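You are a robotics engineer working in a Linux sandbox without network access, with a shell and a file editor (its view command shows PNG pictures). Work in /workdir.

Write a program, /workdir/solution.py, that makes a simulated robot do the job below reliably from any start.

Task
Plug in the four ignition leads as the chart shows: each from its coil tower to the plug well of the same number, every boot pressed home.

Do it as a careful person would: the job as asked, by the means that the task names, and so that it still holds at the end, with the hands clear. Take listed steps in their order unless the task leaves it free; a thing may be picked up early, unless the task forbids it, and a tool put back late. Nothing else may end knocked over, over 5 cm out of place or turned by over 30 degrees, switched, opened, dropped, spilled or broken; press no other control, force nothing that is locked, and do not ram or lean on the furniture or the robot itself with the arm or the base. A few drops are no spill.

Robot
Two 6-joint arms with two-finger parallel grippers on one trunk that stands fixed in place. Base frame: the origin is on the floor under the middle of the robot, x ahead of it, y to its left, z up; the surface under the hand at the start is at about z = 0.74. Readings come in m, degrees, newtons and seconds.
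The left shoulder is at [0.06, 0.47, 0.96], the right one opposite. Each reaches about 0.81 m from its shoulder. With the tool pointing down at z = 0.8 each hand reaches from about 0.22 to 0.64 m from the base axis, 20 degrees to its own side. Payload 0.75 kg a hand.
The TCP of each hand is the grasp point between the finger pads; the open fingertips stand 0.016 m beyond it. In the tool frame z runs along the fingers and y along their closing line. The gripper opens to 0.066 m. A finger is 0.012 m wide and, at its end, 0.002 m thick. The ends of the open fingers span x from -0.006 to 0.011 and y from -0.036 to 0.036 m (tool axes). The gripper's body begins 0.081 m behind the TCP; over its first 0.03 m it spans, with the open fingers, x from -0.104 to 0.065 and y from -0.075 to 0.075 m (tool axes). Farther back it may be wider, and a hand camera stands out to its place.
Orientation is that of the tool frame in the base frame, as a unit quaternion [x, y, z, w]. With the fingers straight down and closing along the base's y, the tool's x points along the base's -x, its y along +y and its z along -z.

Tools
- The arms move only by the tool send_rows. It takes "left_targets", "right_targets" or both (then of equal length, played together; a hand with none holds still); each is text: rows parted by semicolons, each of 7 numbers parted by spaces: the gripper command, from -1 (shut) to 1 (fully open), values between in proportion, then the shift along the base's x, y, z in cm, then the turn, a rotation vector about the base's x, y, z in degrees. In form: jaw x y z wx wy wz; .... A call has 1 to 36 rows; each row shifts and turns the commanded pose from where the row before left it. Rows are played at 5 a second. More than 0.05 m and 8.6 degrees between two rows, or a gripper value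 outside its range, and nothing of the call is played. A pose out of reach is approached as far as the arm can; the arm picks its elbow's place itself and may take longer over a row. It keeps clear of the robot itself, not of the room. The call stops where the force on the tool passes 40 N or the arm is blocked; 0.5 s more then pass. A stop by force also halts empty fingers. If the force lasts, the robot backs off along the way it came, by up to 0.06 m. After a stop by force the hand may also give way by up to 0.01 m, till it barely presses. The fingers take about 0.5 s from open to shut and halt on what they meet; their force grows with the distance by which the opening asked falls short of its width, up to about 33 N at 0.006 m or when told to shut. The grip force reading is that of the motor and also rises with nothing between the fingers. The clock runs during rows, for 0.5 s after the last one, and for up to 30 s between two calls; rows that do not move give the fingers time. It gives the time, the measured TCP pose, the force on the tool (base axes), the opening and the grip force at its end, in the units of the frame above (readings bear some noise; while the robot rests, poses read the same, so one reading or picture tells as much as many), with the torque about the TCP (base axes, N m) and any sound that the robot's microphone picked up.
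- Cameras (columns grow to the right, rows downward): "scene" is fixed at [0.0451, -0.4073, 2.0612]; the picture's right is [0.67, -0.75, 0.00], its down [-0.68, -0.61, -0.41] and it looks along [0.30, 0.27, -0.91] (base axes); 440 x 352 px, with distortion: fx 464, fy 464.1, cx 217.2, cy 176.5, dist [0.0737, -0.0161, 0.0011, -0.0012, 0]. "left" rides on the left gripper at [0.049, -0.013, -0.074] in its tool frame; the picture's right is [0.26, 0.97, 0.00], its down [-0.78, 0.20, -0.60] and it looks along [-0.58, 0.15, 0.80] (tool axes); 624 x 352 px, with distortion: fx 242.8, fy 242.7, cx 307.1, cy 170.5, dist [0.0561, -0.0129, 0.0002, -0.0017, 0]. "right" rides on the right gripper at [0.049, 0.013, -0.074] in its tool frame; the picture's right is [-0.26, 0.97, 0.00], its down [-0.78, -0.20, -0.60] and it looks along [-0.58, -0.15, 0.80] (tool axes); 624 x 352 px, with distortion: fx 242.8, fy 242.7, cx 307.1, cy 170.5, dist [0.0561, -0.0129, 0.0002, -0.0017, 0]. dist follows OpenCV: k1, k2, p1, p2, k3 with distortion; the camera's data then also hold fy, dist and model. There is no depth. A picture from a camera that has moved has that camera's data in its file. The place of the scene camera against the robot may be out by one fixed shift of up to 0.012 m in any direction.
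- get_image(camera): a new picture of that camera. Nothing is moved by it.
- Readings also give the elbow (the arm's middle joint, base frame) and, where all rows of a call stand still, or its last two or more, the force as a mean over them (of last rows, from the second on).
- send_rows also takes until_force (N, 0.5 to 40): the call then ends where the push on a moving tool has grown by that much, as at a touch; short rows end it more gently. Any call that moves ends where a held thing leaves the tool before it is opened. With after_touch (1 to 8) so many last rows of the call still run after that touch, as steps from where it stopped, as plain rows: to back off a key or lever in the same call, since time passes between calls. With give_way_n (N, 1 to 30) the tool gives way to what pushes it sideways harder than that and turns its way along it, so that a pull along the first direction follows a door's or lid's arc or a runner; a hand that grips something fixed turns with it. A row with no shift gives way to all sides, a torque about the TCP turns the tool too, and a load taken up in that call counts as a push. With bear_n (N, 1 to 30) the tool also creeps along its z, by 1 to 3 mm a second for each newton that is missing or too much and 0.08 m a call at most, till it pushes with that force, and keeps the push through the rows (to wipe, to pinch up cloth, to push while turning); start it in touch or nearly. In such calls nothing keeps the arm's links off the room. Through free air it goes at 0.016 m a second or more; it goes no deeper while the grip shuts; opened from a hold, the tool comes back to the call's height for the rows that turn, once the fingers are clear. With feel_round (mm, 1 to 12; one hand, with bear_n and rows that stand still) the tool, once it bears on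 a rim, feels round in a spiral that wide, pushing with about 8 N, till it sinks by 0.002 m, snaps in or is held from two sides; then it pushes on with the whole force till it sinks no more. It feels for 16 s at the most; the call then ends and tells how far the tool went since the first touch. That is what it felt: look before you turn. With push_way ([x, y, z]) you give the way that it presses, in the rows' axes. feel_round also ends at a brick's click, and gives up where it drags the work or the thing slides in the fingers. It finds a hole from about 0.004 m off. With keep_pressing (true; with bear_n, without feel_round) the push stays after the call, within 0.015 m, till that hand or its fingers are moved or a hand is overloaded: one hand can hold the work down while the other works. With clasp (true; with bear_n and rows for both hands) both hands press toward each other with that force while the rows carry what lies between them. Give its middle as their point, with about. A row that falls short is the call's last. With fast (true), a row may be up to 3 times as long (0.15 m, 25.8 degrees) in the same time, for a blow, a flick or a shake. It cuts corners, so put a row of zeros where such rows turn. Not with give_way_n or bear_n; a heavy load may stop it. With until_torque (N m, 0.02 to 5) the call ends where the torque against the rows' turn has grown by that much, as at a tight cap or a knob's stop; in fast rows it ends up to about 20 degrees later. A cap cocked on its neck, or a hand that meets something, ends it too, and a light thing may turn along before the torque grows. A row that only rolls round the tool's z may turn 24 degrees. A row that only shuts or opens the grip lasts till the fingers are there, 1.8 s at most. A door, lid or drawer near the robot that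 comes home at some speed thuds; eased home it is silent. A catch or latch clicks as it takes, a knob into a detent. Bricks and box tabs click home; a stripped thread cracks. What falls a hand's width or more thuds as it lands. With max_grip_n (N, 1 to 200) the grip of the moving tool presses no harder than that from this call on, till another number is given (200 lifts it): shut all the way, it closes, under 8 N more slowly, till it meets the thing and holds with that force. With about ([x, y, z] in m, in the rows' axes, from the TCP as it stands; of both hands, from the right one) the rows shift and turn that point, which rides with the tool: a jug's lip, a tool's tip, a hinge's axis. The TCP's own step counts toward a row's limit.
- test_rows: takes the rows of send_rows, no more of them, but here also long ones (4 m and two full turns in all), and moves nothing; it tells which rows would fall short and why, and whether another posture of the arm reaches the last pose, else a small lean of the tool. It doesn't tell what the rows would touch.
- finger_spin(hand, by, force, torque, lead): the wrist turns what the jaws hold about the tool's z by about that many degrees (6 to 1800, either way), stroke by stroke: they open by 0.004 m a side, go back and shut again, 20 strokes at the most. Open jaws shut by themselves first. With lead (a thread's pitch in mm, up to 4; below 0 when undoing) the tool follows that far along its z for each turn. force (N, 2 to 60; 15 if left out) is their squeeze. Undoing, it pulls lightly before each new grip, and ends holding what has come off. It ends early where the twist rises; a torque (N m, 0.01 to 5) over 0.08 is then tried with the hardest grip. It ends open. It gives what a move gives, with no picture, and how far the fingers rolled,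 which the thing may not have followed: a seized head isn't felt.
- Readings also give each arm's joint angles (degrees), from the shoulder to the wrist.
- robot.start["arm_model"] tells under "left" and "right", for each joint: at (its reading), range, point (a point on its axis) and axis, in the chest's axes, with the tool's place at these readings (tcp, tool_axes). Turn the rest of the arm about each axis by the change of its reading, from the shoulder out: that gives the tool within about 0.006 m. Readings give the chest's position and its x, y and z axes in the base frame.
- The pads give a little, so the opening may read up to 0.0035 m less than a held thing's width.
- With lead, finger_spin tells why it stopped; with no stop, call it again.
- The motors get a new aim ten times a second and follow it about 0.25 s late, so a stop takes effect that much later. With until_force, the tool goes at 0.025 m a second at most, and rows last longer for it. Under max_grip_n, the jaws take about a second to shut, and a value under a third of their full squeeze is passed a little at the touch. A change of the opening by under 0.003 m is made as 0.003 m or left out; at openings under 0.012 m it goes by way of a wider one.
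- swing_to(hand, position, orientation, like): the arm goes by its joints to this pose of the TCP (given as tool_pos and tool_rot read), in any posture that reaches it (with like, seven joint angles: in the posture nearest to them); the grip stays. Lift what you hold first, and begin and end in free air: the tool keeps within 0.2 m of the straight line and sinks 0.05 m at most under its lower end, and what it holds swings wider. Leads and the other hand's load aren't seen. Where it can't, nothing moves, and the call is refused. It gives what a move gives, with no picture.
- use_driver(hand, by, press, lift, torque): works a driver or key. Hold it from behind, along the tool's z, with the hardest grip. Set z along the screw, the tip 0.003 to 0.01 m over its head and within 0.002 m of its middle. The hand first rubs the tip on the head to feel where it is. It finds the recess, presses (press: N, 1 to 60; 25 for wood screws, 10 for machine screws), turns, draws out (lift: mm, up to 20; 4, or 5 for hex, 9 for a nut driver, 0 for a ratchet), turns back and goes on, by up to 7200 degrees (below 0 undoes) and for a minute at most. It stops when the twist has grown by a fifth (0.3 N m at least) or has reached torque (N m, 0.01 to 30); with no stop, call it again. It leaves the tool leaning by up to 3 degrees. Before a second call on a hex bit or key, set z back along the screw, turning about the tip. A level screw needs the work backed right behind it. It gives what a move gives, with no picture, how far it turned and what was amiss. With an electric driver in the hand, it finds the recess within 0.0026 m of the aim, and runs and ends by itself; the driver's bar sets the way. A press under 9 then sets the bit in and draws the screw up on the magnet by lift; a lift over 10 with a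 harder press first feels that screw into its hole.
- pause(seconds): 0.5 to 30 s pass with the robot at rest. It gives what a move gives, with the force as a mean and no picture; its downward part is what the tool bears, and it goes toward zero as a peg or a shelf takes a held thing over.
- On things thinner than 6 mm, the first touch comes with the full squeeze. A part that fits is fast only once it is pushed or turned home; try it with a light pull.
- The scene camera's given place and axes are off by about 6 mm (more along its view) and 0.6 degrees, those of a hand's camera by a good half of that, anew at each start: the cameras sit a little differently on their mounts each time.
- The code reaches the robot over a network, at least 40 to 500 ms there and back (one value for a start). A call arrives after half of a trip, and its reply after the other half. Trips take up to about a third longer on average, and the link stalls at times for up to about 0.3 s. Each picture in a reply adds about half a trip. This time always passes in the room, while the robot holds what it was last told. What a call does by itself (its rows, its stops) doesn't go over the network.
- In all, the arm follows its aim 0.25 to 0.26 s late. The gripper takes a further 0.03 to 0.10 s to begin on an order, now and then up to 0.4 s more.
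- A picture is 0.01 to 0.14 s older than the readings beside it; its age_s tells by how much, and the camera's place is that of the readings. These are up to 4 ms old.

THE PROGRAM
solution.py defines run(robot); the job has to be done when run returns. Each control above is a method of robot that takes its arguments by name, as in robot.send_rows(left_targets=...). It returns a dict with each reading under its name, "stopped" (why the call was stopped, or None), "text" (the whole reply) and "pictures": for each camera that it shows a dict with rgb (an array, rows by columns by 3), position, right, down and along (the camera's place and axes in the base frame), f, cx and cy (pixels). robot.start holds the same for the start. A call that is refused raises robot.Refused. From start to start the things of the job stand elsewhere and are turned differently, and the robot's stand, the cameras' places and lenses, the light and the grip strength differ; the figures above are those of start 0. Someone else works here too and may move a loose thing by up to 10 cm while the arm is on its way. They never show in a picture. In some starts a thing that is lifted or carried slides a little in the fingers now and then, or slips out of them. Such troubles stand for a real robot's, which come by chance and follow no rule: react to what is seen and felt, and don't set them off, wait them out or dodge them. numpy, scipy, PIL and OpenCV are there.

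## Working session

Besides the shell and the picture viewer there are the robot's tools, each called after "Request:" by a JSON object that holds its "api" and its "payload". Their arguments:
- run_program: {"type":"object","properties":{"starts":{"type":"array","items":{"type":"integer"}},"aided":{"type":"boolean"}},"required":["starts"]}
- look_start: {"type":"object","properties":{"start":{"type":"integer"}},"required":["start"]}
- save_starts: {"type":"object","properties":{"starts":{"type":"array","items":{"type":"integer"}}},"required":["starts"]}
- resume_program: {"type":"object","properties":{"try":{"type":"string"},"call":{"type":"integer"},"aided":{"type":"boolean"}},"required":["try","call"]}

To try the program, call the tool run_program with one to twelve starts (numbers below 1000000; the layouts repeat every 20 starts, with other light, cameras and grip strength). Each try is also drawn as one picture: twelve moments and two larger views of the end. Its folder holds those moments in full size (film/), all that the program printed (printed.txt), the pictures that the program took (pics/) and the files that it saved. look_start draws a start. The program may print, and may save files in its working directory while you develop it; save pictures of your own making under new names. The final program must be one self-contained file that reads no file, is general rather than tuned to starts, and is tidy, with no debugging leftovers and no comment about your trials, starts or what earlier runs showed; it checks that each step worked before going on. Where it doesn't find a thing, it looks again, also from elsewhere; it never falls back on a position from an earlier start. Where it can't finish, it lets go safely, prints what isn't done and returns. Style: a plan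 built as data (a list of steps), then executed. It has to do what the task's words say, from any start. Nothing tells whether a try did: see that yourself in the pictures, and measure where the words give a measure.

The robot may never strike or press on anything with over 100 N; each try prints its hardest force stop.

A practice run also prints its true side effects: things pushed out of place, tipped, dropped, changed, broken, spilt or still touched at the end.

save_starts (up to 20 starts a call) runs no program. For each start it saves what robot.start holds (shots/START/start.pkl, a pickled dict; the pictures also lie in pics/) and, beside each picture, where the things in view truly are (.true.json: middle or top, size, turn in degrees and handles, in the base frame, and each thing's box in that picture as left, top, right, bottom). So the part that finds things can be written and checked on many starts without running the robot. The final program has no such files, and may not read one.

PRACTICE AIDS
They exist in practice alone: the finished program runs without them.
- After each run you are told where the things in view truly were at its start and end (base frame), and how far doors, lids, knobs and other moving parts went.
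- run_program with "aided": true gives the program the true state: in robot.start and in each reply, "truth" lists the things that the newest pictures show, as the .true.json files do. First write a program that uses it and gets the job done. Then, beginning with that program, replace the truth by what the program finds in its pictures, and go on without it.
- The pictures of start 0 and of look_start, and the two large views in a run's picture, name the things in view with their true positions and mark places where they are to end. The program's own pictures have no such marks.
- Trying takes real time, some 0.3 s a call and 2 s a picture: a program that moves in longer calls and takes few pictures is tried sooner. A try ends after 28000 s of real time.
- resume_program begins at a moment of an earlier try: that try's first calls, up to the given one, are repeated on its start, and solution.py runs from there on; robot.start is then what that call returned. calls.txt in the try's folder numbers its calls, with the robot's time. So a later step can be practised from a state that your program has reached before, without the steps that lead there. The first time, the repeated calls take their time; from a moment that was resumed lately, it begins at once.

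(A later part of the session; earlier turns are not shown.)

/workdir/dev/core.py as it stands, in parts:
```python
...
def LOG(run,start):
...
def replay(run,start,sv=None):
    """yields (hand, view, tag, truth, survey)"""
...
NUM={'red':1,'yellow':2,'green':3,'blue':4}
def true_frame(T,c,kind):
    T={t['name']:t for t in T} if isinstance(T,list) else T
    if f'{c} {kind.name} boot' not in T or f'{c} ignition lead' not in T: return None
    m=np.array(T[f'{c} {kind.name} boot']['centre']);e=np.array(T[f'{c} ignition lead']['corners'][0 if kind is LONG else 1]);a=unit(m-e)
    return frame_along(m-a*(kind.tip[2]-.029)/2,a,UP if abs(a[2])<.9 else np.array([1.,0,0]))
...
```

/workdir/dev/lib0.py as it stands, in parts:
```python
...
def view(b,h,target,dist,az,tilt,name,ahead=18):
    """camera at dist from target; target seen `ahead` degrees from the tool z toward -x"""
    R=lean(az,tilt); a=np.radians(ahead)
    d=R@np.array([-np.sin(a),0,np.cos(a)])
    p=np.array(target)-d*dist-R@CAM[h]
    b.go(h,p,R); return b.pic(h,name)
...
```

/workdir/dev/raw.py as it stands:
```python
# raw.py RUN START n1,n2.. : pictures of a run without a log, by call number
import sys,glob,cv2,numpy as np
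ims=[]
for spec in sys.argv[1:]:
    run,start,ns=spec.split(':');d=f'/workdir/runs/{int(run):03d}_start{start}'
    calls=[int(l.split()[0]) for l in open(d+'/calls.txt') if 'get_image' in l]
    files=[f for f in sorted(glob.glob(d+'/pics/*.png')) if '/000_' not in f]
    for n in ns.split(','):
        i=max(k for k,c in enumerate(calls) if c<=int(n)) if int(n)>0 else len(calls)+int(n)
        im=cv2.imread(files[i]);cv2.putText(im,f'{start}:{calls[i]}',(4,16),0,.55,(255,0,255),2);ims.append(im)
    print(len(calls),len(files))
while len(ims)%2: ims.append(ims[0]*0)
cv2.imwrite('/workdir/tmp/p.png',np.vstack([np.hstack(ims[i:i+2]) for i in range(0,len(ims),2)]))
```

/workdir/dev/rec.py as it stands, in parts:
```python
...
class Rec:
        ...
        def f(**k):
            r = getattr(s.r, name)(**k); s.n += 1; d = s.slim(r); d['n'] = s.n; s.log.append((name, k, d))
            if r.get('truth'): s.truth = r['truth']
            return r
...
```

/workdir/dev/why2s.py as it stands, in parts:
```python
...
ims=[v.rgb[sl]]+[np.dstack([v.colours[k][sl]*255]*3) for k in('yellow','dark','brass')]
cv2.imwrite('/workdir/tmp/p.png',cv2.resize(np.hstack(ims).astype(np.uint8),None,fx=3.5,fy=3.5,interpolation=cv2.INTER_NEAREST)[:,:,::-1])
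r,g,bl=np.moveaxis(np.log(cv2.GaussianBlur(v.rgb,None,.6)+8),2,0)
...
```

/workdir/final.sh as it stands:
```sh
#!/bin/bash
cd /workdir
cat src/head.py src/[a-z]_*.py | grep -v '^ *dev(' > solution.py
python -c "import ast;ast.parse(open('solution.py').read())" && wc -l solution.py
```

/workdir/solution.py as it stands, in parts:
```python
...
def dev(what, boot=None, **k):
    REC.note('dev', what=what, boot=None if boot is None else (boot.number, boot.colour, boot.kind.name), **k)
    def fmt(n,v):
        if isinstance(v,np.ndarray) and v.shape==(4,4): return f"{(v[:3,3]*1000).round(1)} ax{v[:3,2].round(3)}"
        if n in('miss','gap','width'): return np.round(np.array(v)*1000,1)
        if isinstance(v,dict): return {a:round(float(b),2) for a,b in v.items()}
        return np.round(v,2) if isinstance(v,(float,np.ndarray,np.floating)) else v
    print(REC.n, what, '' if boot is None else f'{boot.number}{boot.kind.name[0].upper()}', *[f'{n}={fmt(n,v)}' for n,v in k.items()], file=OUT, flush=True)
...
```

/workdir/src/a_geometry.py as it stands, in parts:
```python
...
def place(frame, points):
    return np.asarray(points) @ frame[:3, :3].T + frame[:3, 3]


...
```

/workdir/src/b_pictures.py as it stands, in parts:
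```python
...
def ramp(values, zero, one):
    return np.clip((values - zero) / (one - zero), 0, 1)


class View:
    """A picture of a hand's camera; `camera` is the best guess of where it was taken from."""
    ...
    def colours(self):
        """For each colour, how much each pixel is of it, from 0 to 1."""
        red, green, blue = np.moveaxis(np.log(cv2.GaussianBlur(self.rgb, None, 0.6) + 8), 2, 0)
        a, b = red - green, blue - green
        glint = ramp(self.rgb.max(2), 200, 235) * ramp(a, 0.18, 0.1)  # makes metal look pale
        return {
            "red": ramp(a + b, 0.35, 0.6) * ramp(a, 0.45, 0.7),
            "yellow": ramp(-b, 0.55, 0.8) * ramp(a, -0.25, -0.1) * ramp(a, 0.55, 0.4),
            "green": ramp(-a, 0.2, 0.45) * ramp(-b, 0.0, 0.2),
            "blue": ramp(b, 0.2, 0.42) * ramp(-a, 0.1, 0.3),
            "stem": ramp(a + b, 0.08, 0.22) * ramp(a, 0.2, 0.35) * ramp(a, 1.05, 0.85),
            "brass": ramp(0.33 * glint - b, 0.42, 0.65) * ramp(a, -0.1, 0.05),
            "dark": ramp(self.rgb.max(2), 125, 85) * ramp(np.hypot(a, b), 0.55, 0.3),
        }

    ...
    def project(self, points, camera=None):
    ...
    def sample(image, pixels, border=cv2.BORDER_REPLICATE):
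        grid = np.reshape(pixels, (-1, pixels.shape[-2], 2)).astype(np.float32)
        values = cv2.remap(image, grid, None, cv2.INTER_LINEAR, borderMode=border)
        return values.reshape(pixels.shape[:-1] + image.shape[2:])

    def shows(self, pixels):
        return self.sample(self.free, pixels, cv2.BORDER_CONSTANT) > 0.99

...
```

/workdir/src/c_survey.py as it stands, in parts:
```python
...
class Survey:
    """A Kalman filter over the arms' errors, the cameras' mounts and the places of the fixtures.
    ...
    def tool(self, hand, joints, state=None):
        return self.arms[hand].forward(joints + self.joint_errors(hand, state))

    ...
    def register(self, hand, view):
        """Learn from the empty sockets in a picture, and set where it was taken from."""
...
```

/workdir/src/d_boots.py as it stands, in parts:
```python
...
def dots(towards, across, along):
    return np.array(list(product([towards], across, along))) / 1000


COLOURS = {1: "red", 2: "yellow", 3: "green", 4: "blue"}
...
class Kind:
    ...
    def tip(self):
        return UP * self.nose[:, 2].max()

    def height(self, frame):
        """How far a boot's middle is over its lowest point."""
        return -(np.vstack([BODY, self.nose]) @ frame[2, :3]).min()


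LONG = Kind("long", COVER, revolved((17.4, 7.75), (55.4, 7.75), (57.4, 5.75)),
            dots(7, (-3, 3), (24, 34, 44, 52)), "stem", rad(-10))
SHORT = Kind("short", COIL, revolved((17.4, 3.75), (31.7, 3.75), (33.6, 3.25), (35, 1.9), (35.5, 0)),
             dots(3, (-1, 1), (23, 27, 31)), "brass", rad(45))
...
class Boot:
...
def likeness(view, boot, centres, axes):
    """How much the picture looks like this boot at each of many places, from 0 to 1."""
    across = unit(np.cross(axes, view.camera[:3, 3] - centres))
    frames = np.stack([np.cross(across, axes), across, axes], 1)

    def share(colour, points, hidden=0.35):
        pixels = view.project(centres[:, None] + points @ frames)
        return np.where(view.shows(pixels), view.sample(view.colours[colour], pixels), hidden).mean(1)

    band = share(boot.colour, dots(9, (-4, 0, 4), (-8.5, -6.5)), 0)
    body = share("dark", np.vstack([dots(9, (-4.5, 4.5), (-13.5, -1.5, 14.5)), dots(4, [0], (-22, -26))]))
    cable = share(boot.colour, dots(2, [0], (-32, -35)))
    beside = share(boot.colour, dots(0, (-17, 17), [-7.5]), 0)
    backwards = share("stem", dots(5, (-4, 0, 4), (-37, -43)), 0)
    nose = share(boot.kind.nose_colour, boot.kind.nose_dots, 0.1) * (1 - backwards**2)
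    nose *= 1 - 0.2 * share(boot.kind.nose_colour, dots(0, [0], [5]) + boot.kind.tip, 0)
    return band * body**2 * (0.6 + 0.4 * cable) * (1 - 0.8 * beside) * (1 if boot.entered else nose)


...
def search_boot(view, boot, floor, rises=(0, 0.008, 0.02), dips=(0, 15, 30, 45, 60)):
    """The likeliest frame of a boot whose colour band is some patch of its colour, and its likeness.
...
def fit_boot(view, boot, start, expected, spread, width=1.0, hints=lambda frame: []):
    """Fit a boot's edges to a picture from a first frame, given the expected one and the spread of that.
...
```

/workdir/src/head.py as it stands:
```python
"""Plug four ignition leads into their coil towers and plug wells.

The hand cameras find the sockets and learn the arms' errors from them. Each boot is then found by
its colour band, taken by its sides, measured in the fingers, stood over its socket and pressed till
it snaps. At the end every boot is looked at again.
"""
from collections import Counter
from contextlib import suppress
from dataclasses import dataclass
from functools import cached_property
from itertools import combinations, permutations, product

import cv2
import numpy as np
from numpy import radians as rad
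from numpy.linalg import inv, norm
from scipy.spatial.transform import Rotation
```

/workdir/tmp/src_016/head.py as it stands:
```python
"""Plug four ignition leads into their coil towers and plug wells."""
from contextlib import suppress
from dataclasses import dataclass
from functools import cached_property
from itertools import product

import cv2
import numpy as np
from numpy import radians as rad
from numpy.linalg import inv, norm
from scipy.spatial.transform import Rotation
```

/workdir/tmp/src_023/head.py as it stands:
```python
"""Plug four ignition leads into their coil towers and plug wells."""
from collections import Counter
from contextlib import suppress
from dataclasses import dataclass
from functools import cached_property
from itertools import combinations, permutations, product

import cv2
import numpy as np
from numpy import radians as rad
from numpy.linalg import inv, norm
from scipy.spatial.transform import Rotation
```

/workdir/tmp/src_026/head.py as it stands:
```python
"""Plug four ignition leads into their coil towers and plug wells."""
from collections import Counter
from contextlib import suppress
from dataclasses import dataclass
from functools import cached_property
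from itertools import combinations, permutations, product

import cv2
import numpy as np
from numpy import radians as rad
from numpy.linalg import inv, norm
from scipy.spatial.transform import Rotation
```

```bash
cd /workdir && python dev/brief.py 41 | cut -c1-230; cd dev && cat > glint.py <<'EOF'
from core import *
import sys
def brass(v,k,lo=200,hi=235):
    red, green, blue = np.moveaxis(np.log(cv2.GaussianBlur(v.rgb, None, 0.6) + 8), 2, 0)
    a, b = red - green, blue - green
    glint = ramp(v.rgb.max(2), lo, hi) * ramp(a, 0.18, 0.1)
    return ramp(k * glint - b, 0.42, 0.65) * ramp(a, -0.1, 0.05)
VARS=[(0,),(0.33,),(0.4,180,220)]
rows=[]
for d in sorted(glob.glob('/workdir/runs/041_start*'))[int(sys.argv[1])::2]:
    st=int(d.split('start')[1]);T={}
    for h,v,tag,truth,sv in replay(41,st):
        T.update({t['name']:t for t in truth or []});now={t['name'] for t in truth or []}
        if v.opening<0.03 or h not in sv.found: continue
        for n,c in COLOURS.items():
            tf=true_frame(T,c,SHORT)
            if tf is None or tf[2,3]>0.8: continue
            if f'{c} ignition lead' not in now and f'{c} short boot' not in now and (v.n+n)%4: continue
            b=Boot(n,c,SHORT);b.partner=Boot(n,c,LONG);lf=true_frame(T,c,LONG)
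            if lf is not None and lf[2,3]>0.8: b.partner.entered=True;b.partner.frame=lf
            vis=f'{c} short boot' in now and bool(v.shows(v.project(place(tf,[[0,y,z] for y in(-.01,.01) for z in(-.03,0,.035)]))).all()) and norm((tf-v.camera)[:3,3])<.36
            r=[]
            for var in VARS:
                v.colours['brass']=brass(v,*var)
                fr,s=search_boot(v,b,sv.table)
                ok=fr is not None and norm(v.project(fr[None,:3,3])-v.project(tf[None,:3,3]))*norm((tf-v.camera)[:3,3])/243<.013 and fr[:3,2]@tf[:3,2]>.5
                r.append((float(s),bool(ok)))
            rows.append((st,v.n,c,vis,r))
pickle.dump(rows,open(f'/workdir/tmp/glint{sys.argv[1]}.pkl','wb'))
EOF
export OMP_NUM_THREADS=1 OPENBLAS_NUM_THREADS=1; python glint.py 0 & python glint.py 1; wait; cat > glint2.py <<'EOF'
import pickle,numpy as np
rows=pickle.load(open('/workdir/tmp/glint0.pkl','rb'))+pickle.load(open('/workdir/tmp/glint1.pkl','rb'))
V=[r for r in rows if r[3]];print(len(rows),len(V))
for k in range(len(rows[0][4])):
    print(k,'visible: missed',sum(not(r[4][k][1] and r[4][k][0]>.15) for r in V),'weak',sum(r[4][k][1] and .15<r[4][k][0]<.3 for r in V),'false>.15',sum(r[4][k][0]>.15 and not r[4][k][1] for r in rows),'false>.3',sum(r[4][k][0]>.3 and not r[4][k][1] for r in rows))
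for r in rows:
    flags=[(r[3] and not(ok and s>.15)) or (s>.15 and not ok) for s,ok in r[4]]
    if any(flags) and not all(flags): print(r[:4],[(round(s,2),ok) for s,ok in r[4]])
EOF
python glint2.py | head -50
```

```text
== 041_start2010 checks {(3,1):3,(2,1):1} 1L:-0.0 2L:-1.0 3L:0.0 4L:0.0 1S:-0.6 2S:-0.4(q0.48 s0.77) 3S:-0.5(q0.61 s1.00) 4S:-0.9
 41 3L f0.9 q0.95 L68(m0.6) q0.93 q0.93 w13 hd-30 P13(40mm 31N!) g-0.9
180 1S f0.7 q0.90 R76(m0.3) q0.90 q0.91 w13 hd90(m0.5) P10(18mm 14N!) g-1.4
270 4S f0.9 q0.94/dip31 R52 q0.90/dip31 q0.89/dip31 w13 H[7 0 3] hd45 H[7 0 3] H[7 0 3] P19(19mm 31N!) g-1.6
== 041_start2112 checks {} 1L:-0.6 2L:0.5 3L:0.1 4L:-0.5 1S:-0.4 2S:-0.1(q0.61 s0.97) 3S:0.3(q0.56 s1.00) 4S:-0.5
128 3L f1.0 q0.95 L60 q0.93 q0.93 w13 hd-10 P15(40mm 30N!) g-0.8
173 3S f1.0 q0.93/dip31 R52 q0.91/dip31 q0.91/dip31 w13 hd55 P15(17mm 34N!) g-0.2
== 041_start2214 checks {(1,3):2} 1L:0.0 2L:0.0 3L:-0.4 4L:0.1 1S:-0.1 2S:-0.0(q0.69 s0.86) 3S:-0.3(q0.66 s1.00) 4S:-3.3(q0.60 s0.97)
 91 1S f0.8 q0.91 R52 q0.92 q0.93 w13 hd45 P16(19mm 33N!) g-1.4
136 3L f0.9 q0.92 L52r-15(m-0.2) q0.87 q0.90 w13 miss[ 1  0 -3] hd-10 P16(38mm 21N!) g-0.7
184 3S f1.0 q0.93/dip35 R52r30 q0.88/dip35 q0.86/dip35 w13 hd50 P14(18mm 34N!) g-1.1
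276 4S f0.8 q0.83/dip50/rest1.6 R52 q0.80/dip50 q0.93/dip50 w13 hd45 P5(2mm 16N) P14(19mm 28N!) g-1.3
379 2S f0.8 q0.89 R52 q0.91 q0.92 w13 hd45 P13(18mm 32N!) g-1.1(q0.67)
== 041_start2315 checks {} 1L:-0.6 2L:0.7 3L:0.3 4L:0.7 1S:0.1 2S:-2.1(q0.48 s0.77) 3S:-0.5(q0.48 s0.88) 4S:-0.7
 95 1S f0.7 q0.87 R52 q0.91 q0.92 w13 hd45 P5(3mm 16N) P6(4mm 18N) P5(1mm 15N) UPRIGHT P5(1mm 18N) P13(17mm 23N!) g-0.5
331 4S f0.9 q0.93/dip33 R52r-15 q0.89/dip33 q0.91/dip33 w13 hd45 P5(3mm 16N) P4(3mm 17N) P4(2mm 17N) UPRIGHT P7(18mm 15N!) g-1.1
459 2S f0.8 q0.87 R52 q0.87 q0.85 w13 hd45 P5(4mm 19N) P14(13mm 36N) SHOVE! g-1.9(q0.64)
== 041_start2416 checks {} 1L:-0.8 2L:-1.0 3L:0.1 4L:0.1 1S:-0.7 2S:0.9(q0.67 s0.96) 3S:-0.6(q0.61 s0.84) 4S:-1.0
 41 1L f0.9 q0.94 L52 q0.93 q0.93 w14 hd-5 P5(-1mm 16N) UPRIGHT P15(40mm 15N!) g-0.8
103 1S f0.7 q0.91 R52 q0.91 q0.93 w14 hd45 P5(3mm 17N) P11(18mm 30N!) g-1.4
== 041_start2517 checks {(4,2):3} 1L:0.2 2L:-0.2 3L:-0.3 4L:-1.3 1S:-0.6 2S:-0.5(q0.61 s1.00) 3S:-1.1(q0.56 s1.00) 4S:-0.4(q0.52 s0.97)
 84 1S f0.7 q0.86 R52 q0.87 q0.84 w13 miss[ 0  0 -6] hd50 P13(19mm 27N!) g-1.4
128 3L f1.0 q0.92 L68(m0.6) q0.92 q0.92 w13 hd-10 P17(39mm 26N!) g-0.8
178 3S f0.9 q0.92/dip35/rest-1.6 R52 q0.91/dip35 q0.93/dip35/rest-1.5 w13 H[8 0 3] hd15 H[8 0 3] H[8 0 3] P13(18mm 26N!) g-1.7
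267 4S f0.9 q0.93/dip32 R52 q0.89/dip32/rest-1.9 q0.89/dip32/rest-2.1 w13 hd45 P5(1mm 16N) P13(19mm 27N!) g-1.2
368 2S f0.8 q0.88 R52 q0.89 q0.90 w13 hd50 P15(19mm 31N!) g-1.4(q0.63)
== 041_start2618 checks {} 1L:-0.4 2L:0.5 3L:-0.8 4L:-0.6 1S:-0.3 2S:-1.0(q0.45 s0.72) 3S:-0.6(q0.58 s0.99) 4S:-0.2
127 3L f1.0 q0.91 R46(m0.5) q0.90 q0.91 w13 hd5 P17(39mm 22N!) g-1.0
175 3S f1.0 q0.93/dip29 R52 q0.88/dip29 q0.87/dip29 w13 hd45 P14(18mm 33N!) g-1.0
221 4L f1.0 q0.91 R46(m0.5) q0.90 q0.91 w13 hd-10 P14(38mm 17N!) g-1.3
353 2S f0.7 q0.89 R52 q0.89 q0.90 w13 hd45 P8(18mm 17N!) g-1.1(q0.56)
== 041_start144504 checks {} 1L:-0.3 2L:0.3 3L:-2.1 4L:-1.3 1S:-1.5 2S:-1.0(q0.44 s0.72) 3S:-0.5(q0.55 s1.00) 4S:-0.5
 86 1S f0.0 f0.0 f0.5 q0.89 R52 q0.88/rest1.6 q0.91 w13 hd45 P11(18mm 24N!) g-1.5
133 3L f1.0 q0.91 L52r-15(m-0.3) q0.88 q0.90 w13 miss[ 0  0 -4] hd-35 P17(38mm 24N!) g-0.9
186 3S f0.5 q0.89/dip25 R52 q0.89/dip24/rest-2.0 q0.87/dip24 w13 hd45 P17(19mm 33N!) g-1.2
234 4L f0.7 q0.92 R46(m0.5) q0.90/rest-3.8 q0.90/rest-3.9 w13 hd-10 P15(41mm 21N!) g-2.1
366 2S f0.0 f0.0 f0.0 f0.4 q0.89 R52 q0.89 q0.89 w13 hd45 P8(17mm 18N!) g-0.4(q0.58)
== 041_start525019 checks {} 1L:-0.9 2L:-1.5 3L:-0.7 4L:-0.1 1S:0.5 2S:0.0(q0.43 s0.89) 3S:-0.3(q0.50 s0.80) 4S:0.6
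133 3L f0.9 q0.87 R68(m0.5) q0.91/rest-2.2 q0.91/rest-2.7 w13 hd-10 P12(40mm 19N!) g-0.8
178 3S f0.8 q0.90/dip35 R60r-15 q0.93/dip36 q0.92/dip36 w13 hd45 P4(3mm 15N) P13(18mm 28N!) g-1.0
228 4L f0.8 q0.89/rest-3.9 R46(m0.5) q0.92/rest-2.0 q0.91/rest-3.0 w13 hd-10 P13(39mm 15N!) g-0.6
373 2S f0.2 q0.51/rest15.7 R68r-15 q0.88 q0.88/rest-1.7 R52 q0.89 q0.87 w13 hd45 P10(17mm 30N!) g-0.9(q0.65)
== 041_start699109 checks {} 1L:-0.2 2L:-0.8 3L:-1.0 4L:-0.6 1S:-1.1 2S:-0.9(q0.65 s1.00) 3S:-0.5(q0.62 s1.00) 4S:-1.6(q0.62 s1.00)
 41 1L f0.7 q0.93 L52r-15(m-0.1) q0.90 q0.91 w14 hd-10 P15(39mm 22N!) g-1.4
171 3S f0.8 q0.90/dip29 R52 q0.92/dip29 q0.93/dip29 w14 hd55 P15(19mm 31N!) g-0.9
348 2S f0.7 q0.92 R52 q0.91/rest1.7 q0.92 w14 hd45 P15(18mm 34N!) g-1.0
1683 230
0 visible: missed 23 weak 11 false>.15 106 false>.3 26
1 visible: missed 11 weak 10 false>.15 98 false>.3 25
2 visible: missed 11 weak 3 false>.15 97 false>.3 25
(144504, 24, 'red', np.True_) [(0.07, True), (0.22, True), (0.43, True)]
(144504, 24, 'green', np.True_) [(0.11, True), (0.25, True), (0.55, True)]
(144504, 26, 'yellow', np.True_) [(0.23, False), (0.32, True), (0.46, True)]
(144504, 26, 'blue', np.True_) [(0.11, True), (0.23, True), (0.42, True)]
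(144504, 28, 'green', np.True_) [(0.13, True), (0.3, True), (0.35, True)]
(144504, 30, 'blue', np.True_) [(0.11, True), (0.18, True), (0.25, True)]
(144504, 88, 'green', np.True_) [(0.11, True), (0.29, True), (0.35, True)]
(144504, 90, 'green', np.True_) [(0.14, True), (0.55, True), (0.69, True)]
(144504, 96, 'yellow', False) [(0.28, False), (0.28, False), (0.29, True)]
(144504, 376, 'yellow', np.True_) [(0.11, False), (0.26, True), (0.41, True)]
(144504, 378, 'yellow', np.True_) [(0.13, True), (0.29, True), (0.36, True)]
(2315, 38, 'yellow', np.False_) [(0.37, False), (0.41, True), (0.46, True)]
(2010, 374, 'yellow', np.True_) [(0.27, False), (0.7, True), (0.8, True)]
(2416, 24, 'blue', False) [(0.52, False), (0.7, True), (0.71, True)]
(2416, 32, 'yellow', np.False_) [(0.35, False), (0.38, True), (0.4, True)]
(2416, 32, 'blue', np.False_) [(0.28, False), (0.28, True), (0.3, True)]
(2416, 294, 'yellow', False) [(0.44, False), (0.64, True), (0.64, True)]
(699109, 260, 'yellow', np.True_) [(0.23, False), (0.44, True), (0.44, True)]
```

```bash
cd /workdir && sed -i 's/glint = ramp(self.rgb.max(2), 200, 235)/glint = ramp(self.rgb.max(2), 180, 220)/; s/ramp(0.33 \* glint - b/ramp(0.4 * glint - b/' src/b_pictures.py && grep -n glint src/b_pictures.py && cd dev && cat > glint3.py <<'EOF'
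from core import *
rows=pickle.load(open('/workdir/tmp/glint0.pkl','rb'))+pickle.load(open('/workdir/tmp/glint1.pkl','rb'))
sel=[r for r in rows if (r[3] and not(r[4][2][1] and r[4][2][0]>.15)) or (r[4][2][0]>.3 and not r[4][2][1])]
ims=[]
for st in sorted({r[0] for r in sel}):
    T={};last=max(r[1] for r in sel if r[0]==st)
    for h,v,tag,truth,sv in replay(41,st):
        T.update({t['name']:t for t in truth or []})
        for r in sel:
            if r[0]==st and r[1]==v.n:
                c=r[2];n=NUM[c];tf=true_frame(T,c,SHORT);b=Boot(n,c,SHORT);b.partner=Boot(n,c,LONG);lf=true_frame(T,c,LONG)
                if lf is not None and lf[2,3]>0.8: b.partner.entered=True;b.partner.frame=lf
                fr,s=search_boot(v,b,sv.table);q=0
                if s>.15: q=fit_boot(v,b,fr,fr,np.r_[[0.008]*3,rad([15,15])],hints=lambda f:[(f[2,3]-SHORT.height(f)-sv.table)/.0015])[1]
                im=v.rgb.astype(np.uint8).copy();at=fr if s>.15 else tf
                u=v.project(place(at,[[0,0,0],[0,0,.035]]));x=int(np.clip(u[0,0]-40,0,544));y=int(np.clip(u[0,1]-40,0,272))
                im=cv2.resize(im[y:y+80,x:x+80],None,fx=2,fy=2)
                if s>.15: cv2.arrowedLine(im,*[tuple(((p-[x,y])*2).astype(int).tolist()) for p in u],(255,0,255),1,cv2.LINE_AA)
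                cv2.putText(im,f'{st}:{v.n}{c[0]}',(2,11),0,.38,(0,255,255),1);cv2.putText(im,f's{s:.2f} q{q:.2f}{" V" if r[3] else ""}',(2,155),0,.38,(0,255,255),1);ims.append(im)
        if v.n>=last: break
while len(ims)%8: ims.append(ims[0]*0)
cv2.imwrite('/workdir/tmp/p.png',np.vstack([np.hstack(ims[i:i+8]) for i in range(0,len(ims),8)])[:,:,::-1])
EOF
python glint3.py
```

```text
38:        glint = ramp(self.rgb.max(2), 180, 220) * ramp(a, 0.18, 0.1)  # makes metal look pale
45:            "brass": ramp(0.4 * glint - b, 0.42, 0.65) * ramp(a, -0.1, 0.05),
```

View /workdir/tmp/p.png

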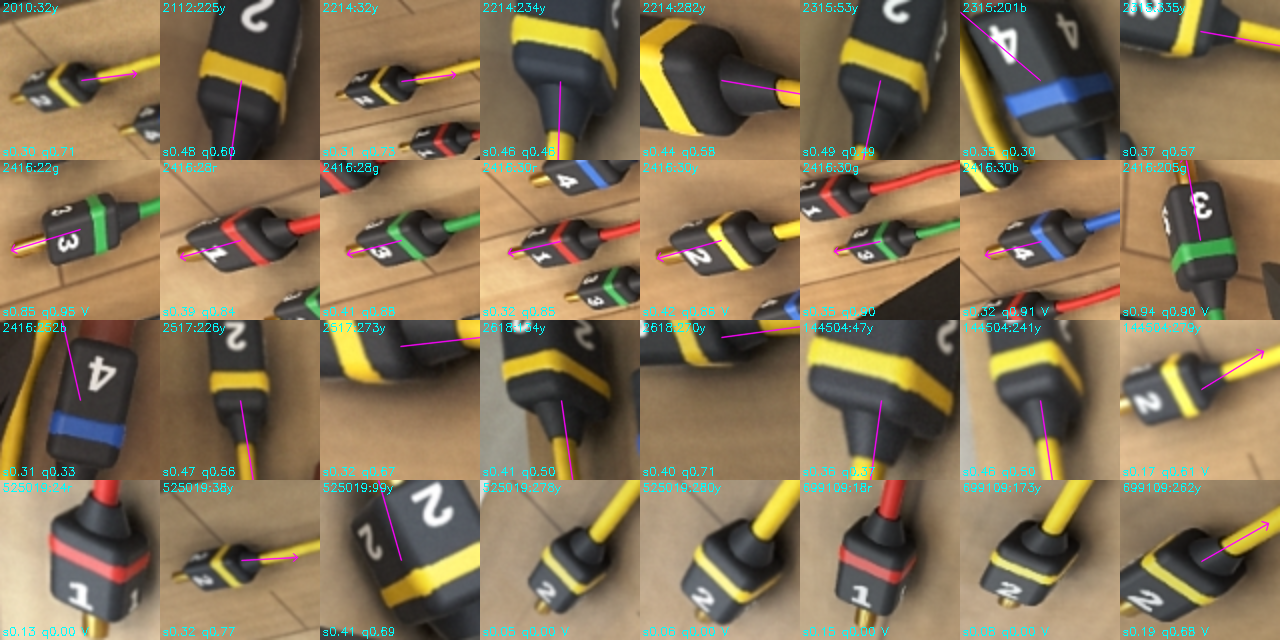

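```bash
cd /workdir/dev && cat > rev.py <<'EOF'
from core import *
import core,sys
base=core.likeness
def variant(k,along):
    def f(view,boot,centres,axes):
        px=view.project(centres[:,None]+axes[:,None]*(boot.kind.tip[2]+np.array(along)/1000)[None,:,None])
        on=np.where(view.shows(px),view.sample(view.colours[boot.colour],px),0).mean(1)
        return base(view,boot,centres,axes)*(1-k*on)
    return f
VARS=[base,variant(.7,(4,7)),variant(.8,(3,5))]
rows=[]
for d in sorted(glob.glob('/workdir/runs/041_start*'))[int(sys.argv[1])::2]:
    st=int(d.split('start')[1]);T={}
    for h,v,tag,truth,sv in replay(41,st):
        T.update({t['name']:t for t in truth or []});now={t['name'] for t in truth or []}
        if v.opening<0.03 or h not in sv.found: continue
        n,c=2,'yellow'
        tf=true_frame(T,c,SHORT)
        if tf is None or tf[2,3]>0.8: continue
        b=Boot(n,c,SHORT);b.partner=Boot(n,c,LONG);lf=true_frame(T,c,LONG)
        if lf is not None and lf[2,3]>0.8: b.partner.entered=True;b.partner.frame=lf
        vis=f'{c} short boot' in now and bool(v.shows(v.project(place(tf,[[0,y,z] for y in(-.01,.01) for z in(-.03,0,.035)]))).all()) and norm((tf-v.camera)[:3,3])<.36
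        r=[]
        for var in VARS:
            core.likeness=var
            fr,s=search_boot(v,b,sv.table)
            ok=fr is not None and norm(v.project(fr[None,:3,3])-v.project(tf[None,:3,3]))*norm((tf-v.camera)[:3,3])/243<.02 and fr[:3,2]@tf[:3,2]>.5
            r.append((float(s),bool(ok)))
        rows.append((st,v.n,c,vis,r))
pickle.dump(rows,open(f'/workdir/tmp/glint{sys.argv[1]}.pkl','wb'))
EOF
export OMP_NUM_THREADS=1 OPENBLAS_NUM_THREADS=1; python rev.py 0 & python rev.py 1; wait; python glint2.py | head -4; python - <<'EOF'
import pickle,numpy as np
rows=pickle.load(open('/workdir/tmp/glint0.pkl','rb'))+pickle.load(open('/workdir/tmp/glint1.pkl','rb'))
for k in (1,2):
    q=np.array([r[4][k][0]/r[4][0][0] for r in rows if r[4][0][1] and r[4][0][0]>.15]);print(k,len(q),np.sort(q)[:8].round(2))
EOF
```

```text
567 62
0 visible: missed 5 weak 0 false>.15 68 false>.3 14
1 visible: missed 5 weak 0 false>.15 34 false>.3 11
2 visible: missed 5 weak 0 false>.15 31 false>.3 9
1 85 [1. 1. 1. 1. 1. 1. 1. 1.]
2 85 [1. 1. 1. 1. 1. 1. 1. 1.]
```

```bash
cd /workdir/dev && cat > rev2.py <<'EOF'
from core import *
import sys
out=[];N=0
for d in sorted(glob.glob('/workdir/runs/041_start*'))[int(sys.argv[1])::2]:
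    st=int(d.split('start')[1]);log=LOG(41,st);sv=Survey(log[0][2]);last=log[0][2]
    for kind,k,r in log:
        if kind=='get_image':
            h=k['camera'];v=View(r['pictures'][h],last[h+'_gripper_width']);sv.register(h,v);n=r['n']
        elif kind=='send_rows': last=r
        elif kind=='dev' and k['what'] in('held','measure') and k['quality']>.6:
            fr=k['frame'] if k['what']=='measure' else v.tool@k['held'];K=LONG if k['boot'][2]=='long' else SHORT
            px=v.project(place(fr,dots(0,[0],(3,5))+K.tip));on=np.where(v.shows(px),v.sample(v.colours[k['boot'][1]],px),0).mean();N+=1
            if on>.1: out.append((st,n,k['what'],k['boot'],round(float(on),2)))
print(N,out)
EOF
export OMP_NUM_THREADS=1 OPENBLAS_NUM_THREADS=1; python rev2.py 0 & python rev2.py 1; wait
```

```text
243 []
251 []
```

```bash
cd /workdir && python - <<'EOF'
p='src/d_boots.py';s=open(p).read()
a='''    nose = share(boot.kind.nose_colour, boot.kind.nose_dots, 0.1) * (1 - backwards**2)
'''
b='''    beyond = share(boot.colour, dots(0, [0], (3, 5)) + boot.kind.tip, 0)  # a cable runs on where a nose ends
    nose = share(boot.kind.nose_colour, boot.kind.nose_dots, 0.1) * (1 - backwards**2) * (1 - 0.8 * beyond)
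'''
assert a in s; s=s.replace(a,b)
open(p,'w').write(s)
EOF
./final.sh && cp solution.py tmp/final_c.py && cp -r src tmp/src_042 && grep -c "dev(" solution.py
```

```text
1385 solution.py
0
```

Request:
{"api": "run_program", "payload": {"starts": [203010,314111,425212,536313,647414,758515,869616,970717,181818,292919]}}

```text
start 203010: the program ran to its end; ended at 604 s after 405 calls; force stops 0; side effects: none; picture: runs/042_start203010/film.png
truly, at the start (base frame, m): red ignition lead middle [0.429, -0.057, 0.744]; red long boot middle [0.38, 0.279, 0.75], turned -85.0 degrees; red short boot middle [0.481, -0.379, 0.75], turned -81.0 degrees; yellow ignition lead middle [0.3, -0.047, 0.744]; yellow long boot middle [0.295, 0.274, 0.75], turned -85.0 degrees; yellow short boot middle [0.306, -0.357, 0.75], turned -136.0 degrees; green ignition lead middle [0.451, -0.03, 0.747]; green long boot middle [0.455, 0.211, 0.75], turned -100.0 degrees; green short boot middle [0.436, -0.259, 0.751], turned -97.0 degrees; blue ignition lead middle [0.351, -0.099, 0.745]; blue long boot middle [0.353, 0.127, 0.75], turned -94.0 degrees; blue short boot middle [0.348, -0.313, 0.75], turned 83.0 degrees
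truly, at the end (base frame, m): red ignition lead middle [0.596, -0.072, 0.958]; red long boot middle [0.565, 0.135, 0.805], turned -10.0 degrees; red short boot middle [0.589, -0.275, 0.822], turned 180.0 degrees; yellow ignition lead middle [0.572, -0.15, 0.95]; yellow long boot middle [0.565, 0.047, 0.805], turned -9.0 degrees; yellow short boot middle [0.541, -0.333, 0.821], turned 135.0 degrees; green ignition lead middle [0.567, -0.158, 0.932]; green long boot middle [0.565, -0.041, 0.806], turned -31.0 degrees; green short boot middle [0.541, -0.275, 0.822], turned -136.0 degrees; blue ignition lead middle [0.578, -0.232, 0.927]; blue long boot middle [0.565, -0.129, 0.805], turned -11.0 degrees; blue short boot middle [0.589, -0.333, 0.821], turned 135.0 degrees

start 314111: the program ran to its end; ended at 640 s after 457 calls; force stops 0; side effects: none; picture: runs/042_start314111/film.png
truly, at the start (base frame, m): red ignition lead middle [0.417, -0.078, 0.745]; red long boot middle [0.384, 0.258, 0.75], turned -82.0 degrees; red short boot middle [0.423, -0.406, 0.75], turned -78.0 degrees; yellow ignition lead middle [0.263, -0.159, 0.744]; yellow long boot middle [0.263, 0.162, 0.75], turned -86.0 degrees; yellow short boot middle [0.264, -0.468, 0.75], turned -137.0 degrees; green ignition lead middle [0.417, -0.141, 0.747]; green long boot middle [0.427, 0.098, 0.757], turned 4.0 degrees; green short boot middle [0.37, -0.363, 0.751], turned -118.0 degrees; blue ignition lead middle [0.312, -0.111, 0.745]; blue long boot middle [0.303, 0.115, 0.75], turned -91.0 degrees; blue short boot middle [0.319, -0.325, 0.75], turned 86.0 degrees
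truly, at the end (base frame, m): red ignition lead middle [0.522, -0.064, 0.963]; red long boot middle [0.515, 0.135, 0.805], turned -99.0 degrees; red short boot middle [0.539, -0.275, 0.821], turned -85.0 degrees; yellow ignition lead middle [0.513, -0.15, 0.952]; yellow long boot middle [0.515, 0.047, 0.805], turned -9.0 degrees; yellow short boot middle [0.491, -0.333, 0.821], turned 135.0 degrees; green ignition lead middle [0.529, -0.155, 0.926]; green long boot middle [0.515, -0.041, 0.805], turned -11.0 degrees; green short boot middle [0.491, -0.275, 0.821], turned -135.0 degrees; blue ignition lead middle [0.534, -0.232, 0.927]; blue long boot middle [0.515, -0.129, 0.805], turned -10.0 degrees; blue short boot middle [0.539, -0.333, 0.821], turned 137.0 degrees

start 425212: the program ran to its end; ended at 616 s after 405 calls; force stops 0; side effects: none; picture: runs/042_start425212/film.png
truly, at the start (base frame, m): red ignition lead middle [0.382, 0.035, 0.744]; red long boot middle [0.384, 0.376, 0.75], turned -92.0 degrees; red short boot middle [0.379, -0.294, 0.75], turned 87.0 degrees; yellow ignition lead middle [0.31, -0.019, 0.744]; yellow long boot middle [0.319, 0.302, 0.75], turned -87.0 degrees; yellow short boot middle [0.302, -0.328, 0.75], turned -138.0 degrees; green ignition lead middle [0.432, -0.061, 0.745]; green long boot middle [0.436, 0.18, 0.75], turned -92.0 degrees; green short boot middle [0.428, -0.29, 0.75], turned -101.0 degrees; blue ignition lead middle [0.357, 0.02, 0.745]; blue long boot middle [0.357, 0.246, 0.75], turned -93.0 degrees; blue short boot middle [0.357, -0.195, 0.75], turned 83.0 degrees
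truly, at the end (base frame, m): red ignition lead middle [0.593, 0.023, 0.957]; red long boot middle [0.565, 0.235, 0.805], turned -4.0 degrees; red short boot middle [0.589, -0.175, 0.821], turned 140.0 degrees; yellow ignition lead middle [0.564, -0.051, 0.952]; yellow long boot middle [0.565, 0.147, 0.805], turned -9.0 degrees; yellow short boot middle [0.541, -0.233, 0.822], turned 140.0 degrees; green ignition lead middle [0.568, -0.062, 0.93]; green long boot middle [0.565, 0.059, 0.805], turned -9.0 degrees; green short boot middle [0.541, -0.175, 0.821], turned 145.0 degrees; blue ignition lead middle [0.578, -0.131, 0.927]; blue long boot middle [0.565, -0.029, 0.805], turned -30.0 degrees; blue short boot middle [0.589, -0.233, 0.821], turned 141.0 degrees

start 536313: the program ran to its end; ended at 610 s after 427 calls; force stops 0; side effects: none; picture: runs/042_start536313/film.png
truly, at the start (base frame, m): red ignition lead middle [0.39, -0.026, 0.744]; red long boot middle [0.419, 0.314, 0.75], turned -96.0 degrees; red short boot middle [0.361, -0.354, 0.75], turned -4.0 degrees; yellow ignition lead middle [0.309, 0.013, 0.744]; yellow long boot middle [0.321, 0.334, 0.75], turned -88.0 degrees; yellow short boot middle [0.298, -0.296, 0.75], turned -139.0 degrees; green ignition lead middle [0.437, -0.095, 0.745]; green long boot middle [0.425, 0.146, 0.75], turned -88.0 degrees; green short boot middle [0.448, -0.324, 0.75], turned -97.0 degrees; blue ignition lead middle [0.361, -0.027, 0.745]; blue long boot middle [0.365, 0.199, 0.75], turned -94.0 degrees; blue short boot middle [0.356, -0.241, 0.75], turned 153.0 degrees
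truly, at the end (base frame, m): red ignition lead middle [0.59, -0.029, 0.958]; red long boot middle [0.565, 0.185, 0.805], turned -4.0 degrees; red short boot middle [0.589, -0.225, 0.821], turned 136.0 degrees; yellow ignition lead middle [0.569, -0.1, 0.95]; yellow long boot middle [0.565, 0.097, 0.805], turned -9.0 degrees; yellow short boot middle [0.541, -0.283, 0.821], turned 135.0 degrees; green ignition lead middle [0.567, -0.109, 0.931]; green long boot middle [0.565, 0.009, 0.805], turned -19.0 degrees; green short boot middle [0.541, -0.225, 0.821], turned -131.0 degrees; blue ignition lead middle [0.576, -0.18, 0.927]; blue long boot middle [0.565, -0.079, 0.805], turned -35.0 degrees; blue short boot middle [0.589, -0.283, 0.821], turned -135.0 degrees

start 647414: the program ran to its end; ended at 576 s after 452 calls; force stops 2, the hardest at 43 N; side effects: none; picture: runs/042_start647414/film.png
truly, at the start (base frame, m): red ignition lead middle [0.379, -0.04, 0.744]; red long boot middle [0.397, 0.3, 0.75], turned -94.0 degrees; red short boot middle [0.361, -0.369, 0.75], turned -103.0 degrees; yellow ignition lead middle [0.285, -0.055, 0.744]; yellow long boot middle [0.262, 0.265, 0.75], turned -81.0 degrees; yellow short boot middle [0.299, -0.364, 0.75], turned 90.0 degrees; green ignition lead middle [0.406, -0.054, 0.745]; green long boot middle [0.409, 0.187, 0.75], turned -91.0 degrees; green short boot middle [0.403, -0.284, 0.75], turned 113.0 degrees; blue ignition lead middle [0.312, -0.022, 0.745]; blue long boot middle [0.32, 0.204, 0.75], turned -98.0 degrees; blue short boot middle [0.321, -0.236, 0.75], turned 99.0 degrees
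truly, at the end (base frame, m): red ignition lead middle [0.54, -0.026, 0.957]; red long boot middle [0.515, 0.185, 0.805], turned -5.0 degrees; red short boot middle [0.539, -0.225, 0.821], turned 139.0 degrees; yellow ignition lead middle [0.516, -0.1, 0.952]; yellow long boot middle [0.515, 0.097, 0.805], turned -10.0 degrees; yellow short boot middle [0.491, -0.283, 0.821], turned 135.0 degrees; green ignition lead middle [0.518, -0.111, 0.93]; green long boot middle [0.515, 0.009, 0.805], turned -9.0 degrees; green short boot middle [0.491, -0.224, 0.821], turned 141.0 degrees; blue ignition lead middle [0.527, -0.18, 0.927]; blue long boot middle [0.515, -0.079, 0.805], turned -30.0 degrees
Trouble: the right arm fell short: stopped in row 1 (right hand): the force on the tool passed its limit at 43 N (the readings are from after the stop); the commanded pose is now the measured one.

start 758515: the program ran to its end; ended at 567 s after 438 calls; force stops 0; side effects: none; picture: runs/042_start758515/film.png
truly, at the start (base frame, m): red ignition lead middle [0.33, -0.137, 0.744]; red long boot middle [0.317, 0.204, 0.75], turned -89.0 degrees; red short boot middle [0.342, -0.466, 0.75], turned 89.0 degrees; yellow ignition lead middle [0.268, -0.058, 0.744]; yellow long boot middle [0.275, 0.263, 0.75], turned -87.0 degrees; yellow short boot middle [0.262, -0.368, 0.75], turned -139.0 degrees; green ignition lead middle [0.393, -0.175, 0.745]; green long boot middle [0.398, 0.066, 0.75], turned -92.0 degrees; green short boot middle [0.389, -0.405, 0.75], turned -101.0 degrees; blue ignition lead middle [0.303, -0.132, 0.745]; blue long boot middle [0.297, 0.094, 0.75], turned -92.0 degrees; blue short boot middle [0.309, -0.346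, 0.75], turned 85.0 degrees
truly, at the end (base frame, m): red ignition lead middle [0.543, -0.127, 0.957]; red long boot middle [0.515, 0.085, 0.805], turned -8.0 degrees; red short boot middle [0.539, -0.325, 0.821], turned 135.0 degrees; yellow ignition lead middle [0.527, -0.195, 0.951]; yellow long boot middle [0.515, -0.003, 0.805], turned -8.0 degrees; yellow short boot middle [0.491, -0.383, 0.822], turned -135.0 degrees; green ignition lead middle [0.519, -0.213, 0.929]; green long boot middle [0.515, -0.091, 0.806], turned -10.0 degrees; green short boot middle [0.491, -0.325, 0.821], turned 136.0 degrees; blue ignition lead middle [0.528, -0.282, 0.927]; blue long boot middle [0.515, -0.179, 0.805], turned -10.0 degrees; blue short boot middle [0.539, -0.383, 0.821], turned 135.0 degrees

start 869616: the program ran to its end; ended at 572 s after 445 calls; force stops 0; side effects: none; picture: runs/042_start869616/film.png
truly, at the start (base frame, m): red ignition lead middle [0.364, 0.031, 0.744]; red long boot middle [0.38, 0.372, 0.75], turned -94.0 degrees; red short boot middle [0.348, -0.298, 0.75], turned 88.0 degrees; yellow ignition lead middle [0.286, 0.06, 0.744]; yellow long boot middle [0.309, 0.38, 0.75], turned -90.0 degrees; yellow short boot middle [0.264, -0.249, 0.75], turned 120.0 degrees; green ignition lead middle [0.396, -0.067, 0.745]; green long boot middle [0.402, 0.174, 0.75], turned -92.0 degrees; green short boot middle [0.39, -0.296, 0.75], turned -102.0 degrees; blue ignition lead middle [0.307, -0.03, 0.745]; blue long boot middle [0.309, 0.196, 0.75], turned -96.0 degrees; blue short boot middle [0.307, -0.245, 0.75], turned 91.0 degrees
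truly, at the end (base frame, m): red ignition lead middle [0.55, -0.02, 0.958]; red long boot middle [0.515, 0.185, 0.805], turned -7.0 degrees; red short boot middle [0.539, -0.225, 0.821], turned -137.0 degrees; yellow ignition lead middle [0.534, -0.099, 0.948]; yellow long boot middle [0.515, 0.097, 0.805], turned -12.0 degrees; yellow short boot middle [0.491, -0.283, 0.821], turned -136.0 degrees; green ignition lead middle [0.515, -0.111, 0.93]; green long boot middle [0.515, 0.009, 0.805], turned -10.0 degrees; green short boot middle [0.491, -0.225, 0.821], turned 138.0 degrees; blue ignition lead middle [0.523, -0.18, 0.927]; blue long boot middle [0.515, -0.079, 0.806], turned -25.0 degrees; blue short boot middle [0.539, -0.283, 0.821], turned 134.0 degrees

start 970717: the program ran to its end; ended at 604 s after 412 calls; force stops 0; side effects: none; picture: runs/042_start970717/film.png
truly, at the start (base frame, m): red ignition lead middle [0.333, 0.012, 0.744]; red long boot middle [0.319, 0.35, 0.75], turned -84.0 degrees; red short boot middle [0.325, -0.317, 0.75], turned -99.0 degrees; yellow ignition lead middle [0.268, -0.008, 0.744]; yellow long boot middle [0.258, 0.313, 0.75], turned -83.0 degrees; yellow short boot middle [0.278, -0.318, 0.75], turned -112.0 degrees; green ignition lead middle [0.405, -0.028, 0.745]; green long boot middle [0.403, 0.213, 0.75], turned -90.0 degrees; green short boot middle [0.407, -0.257, 0.75], turned -99.0 degrees; blue ignition lead middle [0.265, -0.003, 0.751]; blue long boot middle [0.284, 0.221, 0.753], turned -15.0 degrees; blue short boot middle [0.292, -0.214, 0.754], turned -164.0 degrees
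truly, at the end (base frame, m): red ignition lead middle [0.541, 0.023, 0.957]; red long boot middle [0.515, 0.235, 0.805], turned -4.0 degrees; red short boot middle [0.539, -0.175, 0.821], turned 144.0 degrees; yellow ignition lead middle [0.514, -0.051, 0.951]; yellow long boot middle [0.515, 0.147, 0.805], turned -9.0 degrees; yellow short boot middle [0.491, -0.233, 0.821], turned 140.0 degrees; green ignition lead middle [0.513, -0.061, 0.93]; green long boot middle [0.515, 0.059, 0.805], turned -10.0 degrees; green short boot middle [0.491, -0.175, 0.821], turned 146.0 degrees; blue ignition lead middle [0.521, -0.131, 0.925]; blue long boot middle [0.515, -0.029, 0.805], turned 75.0 degrees; blue short boot middle [0.539, -0.233, 0.821], turned 45.0 degrees

start 181818: the program ran to its end; ended at 534 s after 426 calls; force stops 0; side effects: none; picture: runs/042_start181818/film.png
truly, at the start (base frame, m): red ignition lead middle [0.387, -0.001, 0.744]; red long boot middle [0.376, 0.34, 0.75], turned -90.0 degrees; red short boot middle [0.397, -0.33, 0.75], turned 89.0 degrees; yellow ignition lead middle [0.293, -0.122, 0.744]; yellow long boot middle [0.293, 0.199, 0.75], turned -86.0 degrees; yellow short boot middle [0.294, -0.432, 0.75], turned -137.0 degrees; green ignition lead middle [0.436, -0.143, 0.745]; green long boot middle [0.423, 0.097, 0.75], turned -88.0 degrees; green short boot middle [0.448, -0.373, 0.75], turned -97.0 degrees; blue ignition lead middle [0.343, -0.061, 0.745]; blue long boot middle [0.336, 0.165, 0.75], turned -91.0 degrees; blue short boot middle [0.349, -0.275, 0.75], turned 86.0 degrees
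truly, at the end (base frame, m): red ignition lead middle [0.594, -0.071, 0.959]; red long boot middle [0.565, 0.135, 0.805], turned -10.0 degrees; red short boot middle [0.589, -0.275, 0.821], turned -135.0 degrees; yellow ignition lead middle [0.566, -0.149, 0.951]; yellow long boot middle [0.565, 0.047, 0.805], turned -10.0 degrees; yellow short boot middle [0.541, -0.333, 0.821], turned 135.0 degrees; green ignition lead middle [0.569, -0.162, 0.929]; green long boot middle [0.565, -0.041, 0.805], turned 5.0 degrees; green short boot middle [0.541, -0.275, 0.821], turned 134.0 degrees; blue ignition lead middle [0.578, -0.232, 0.927]; blue long boot middle [0.565, -0.129, 0.805], turned -10.0 degrees; blue short boot middle [0.589, -0.333, 0.821], turned 136.0 degrees

start 292919: the program ran to its end; ended at 593 s after 446 calls; force stops 0; side effects: none; picture: runs/042_start292919/film.png
truly, at the start (base frame, m): red ignition lead middle [0.373, -0.151, 0.744]; red long boot middle [0.385, 0.188, 0.75], turned -102.0 degrees; red short boot middle [0.375, -0.48, 0.75], turned 89.0 degrees; yellow ignition lead middle [0.274, -0.103, 0.744]; yellow long boot middle [0.283, 0.218, 0.75], turned -88.0 degrees; yellow short boot middle [0.265, -0.412, 0.75], turned -138.0 degrees; green ignition lead middle [0.402, -0.156, 0.745]; green long boot middle [0.407, 0.084, 0.75], turned -90.0 degrees; green short boot middle [0.412, -0.386, 0.75], turned 85.0 degrees; blue ignition lead middle [0.322, -0.064, 0.745]; blue long boot middle [0.321, 0.162, 0.75], turned -93.0 degrees; blue short boot middle [0.323, -0.279, 0.75], turned 84.0 degrees
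truly, at the end (base frame, m): red ignition lead middle [0.542, -0.128, 0.957]; red long boot middle [0.515, 0.085, 0.806], turned -10.0 degrees; red short boot middle [0.539, -0.325, 0.821], turned 134.0 degrees; yellow ignition lead middle [0.523, -0.2, 0.95]; yellow long boot middle [0.515, -0.003, 0.805], turned -10.0 degrees; yellow short boot middle [0.491, -0.383, 0.822], turned 135.0 degrees; green ignition lead middle [0.52, -0.209, 0.93]; green long boot middle [0.515, -0.091, 0.805], turned -11.0 degrees; green short boot middle [0.491, -0.325, 0.821], turned -137.0 degrees; blue ignition lead middle [0.529, -0.279, 0.928]; blue long boot middle [0.515, -0.179, 0.806], turned -10.0 degrees; blue short boot middle [0.539, -0.383, 0.821], turned -135.0 degrees
Trouble: the right arm fell short: out of reach.
```

```bash
cd /workdir && python dev/raw.py 42:647414:-4,-3,-2,-1; grep -n -i -B3 -A6 "stop" runs/042_start647414/calls.txt | cut -c1-130; grep -n -i "stop\|reach" runs/042_start292919/calls.txt | cut -c1-130
```

```text
92 92
```

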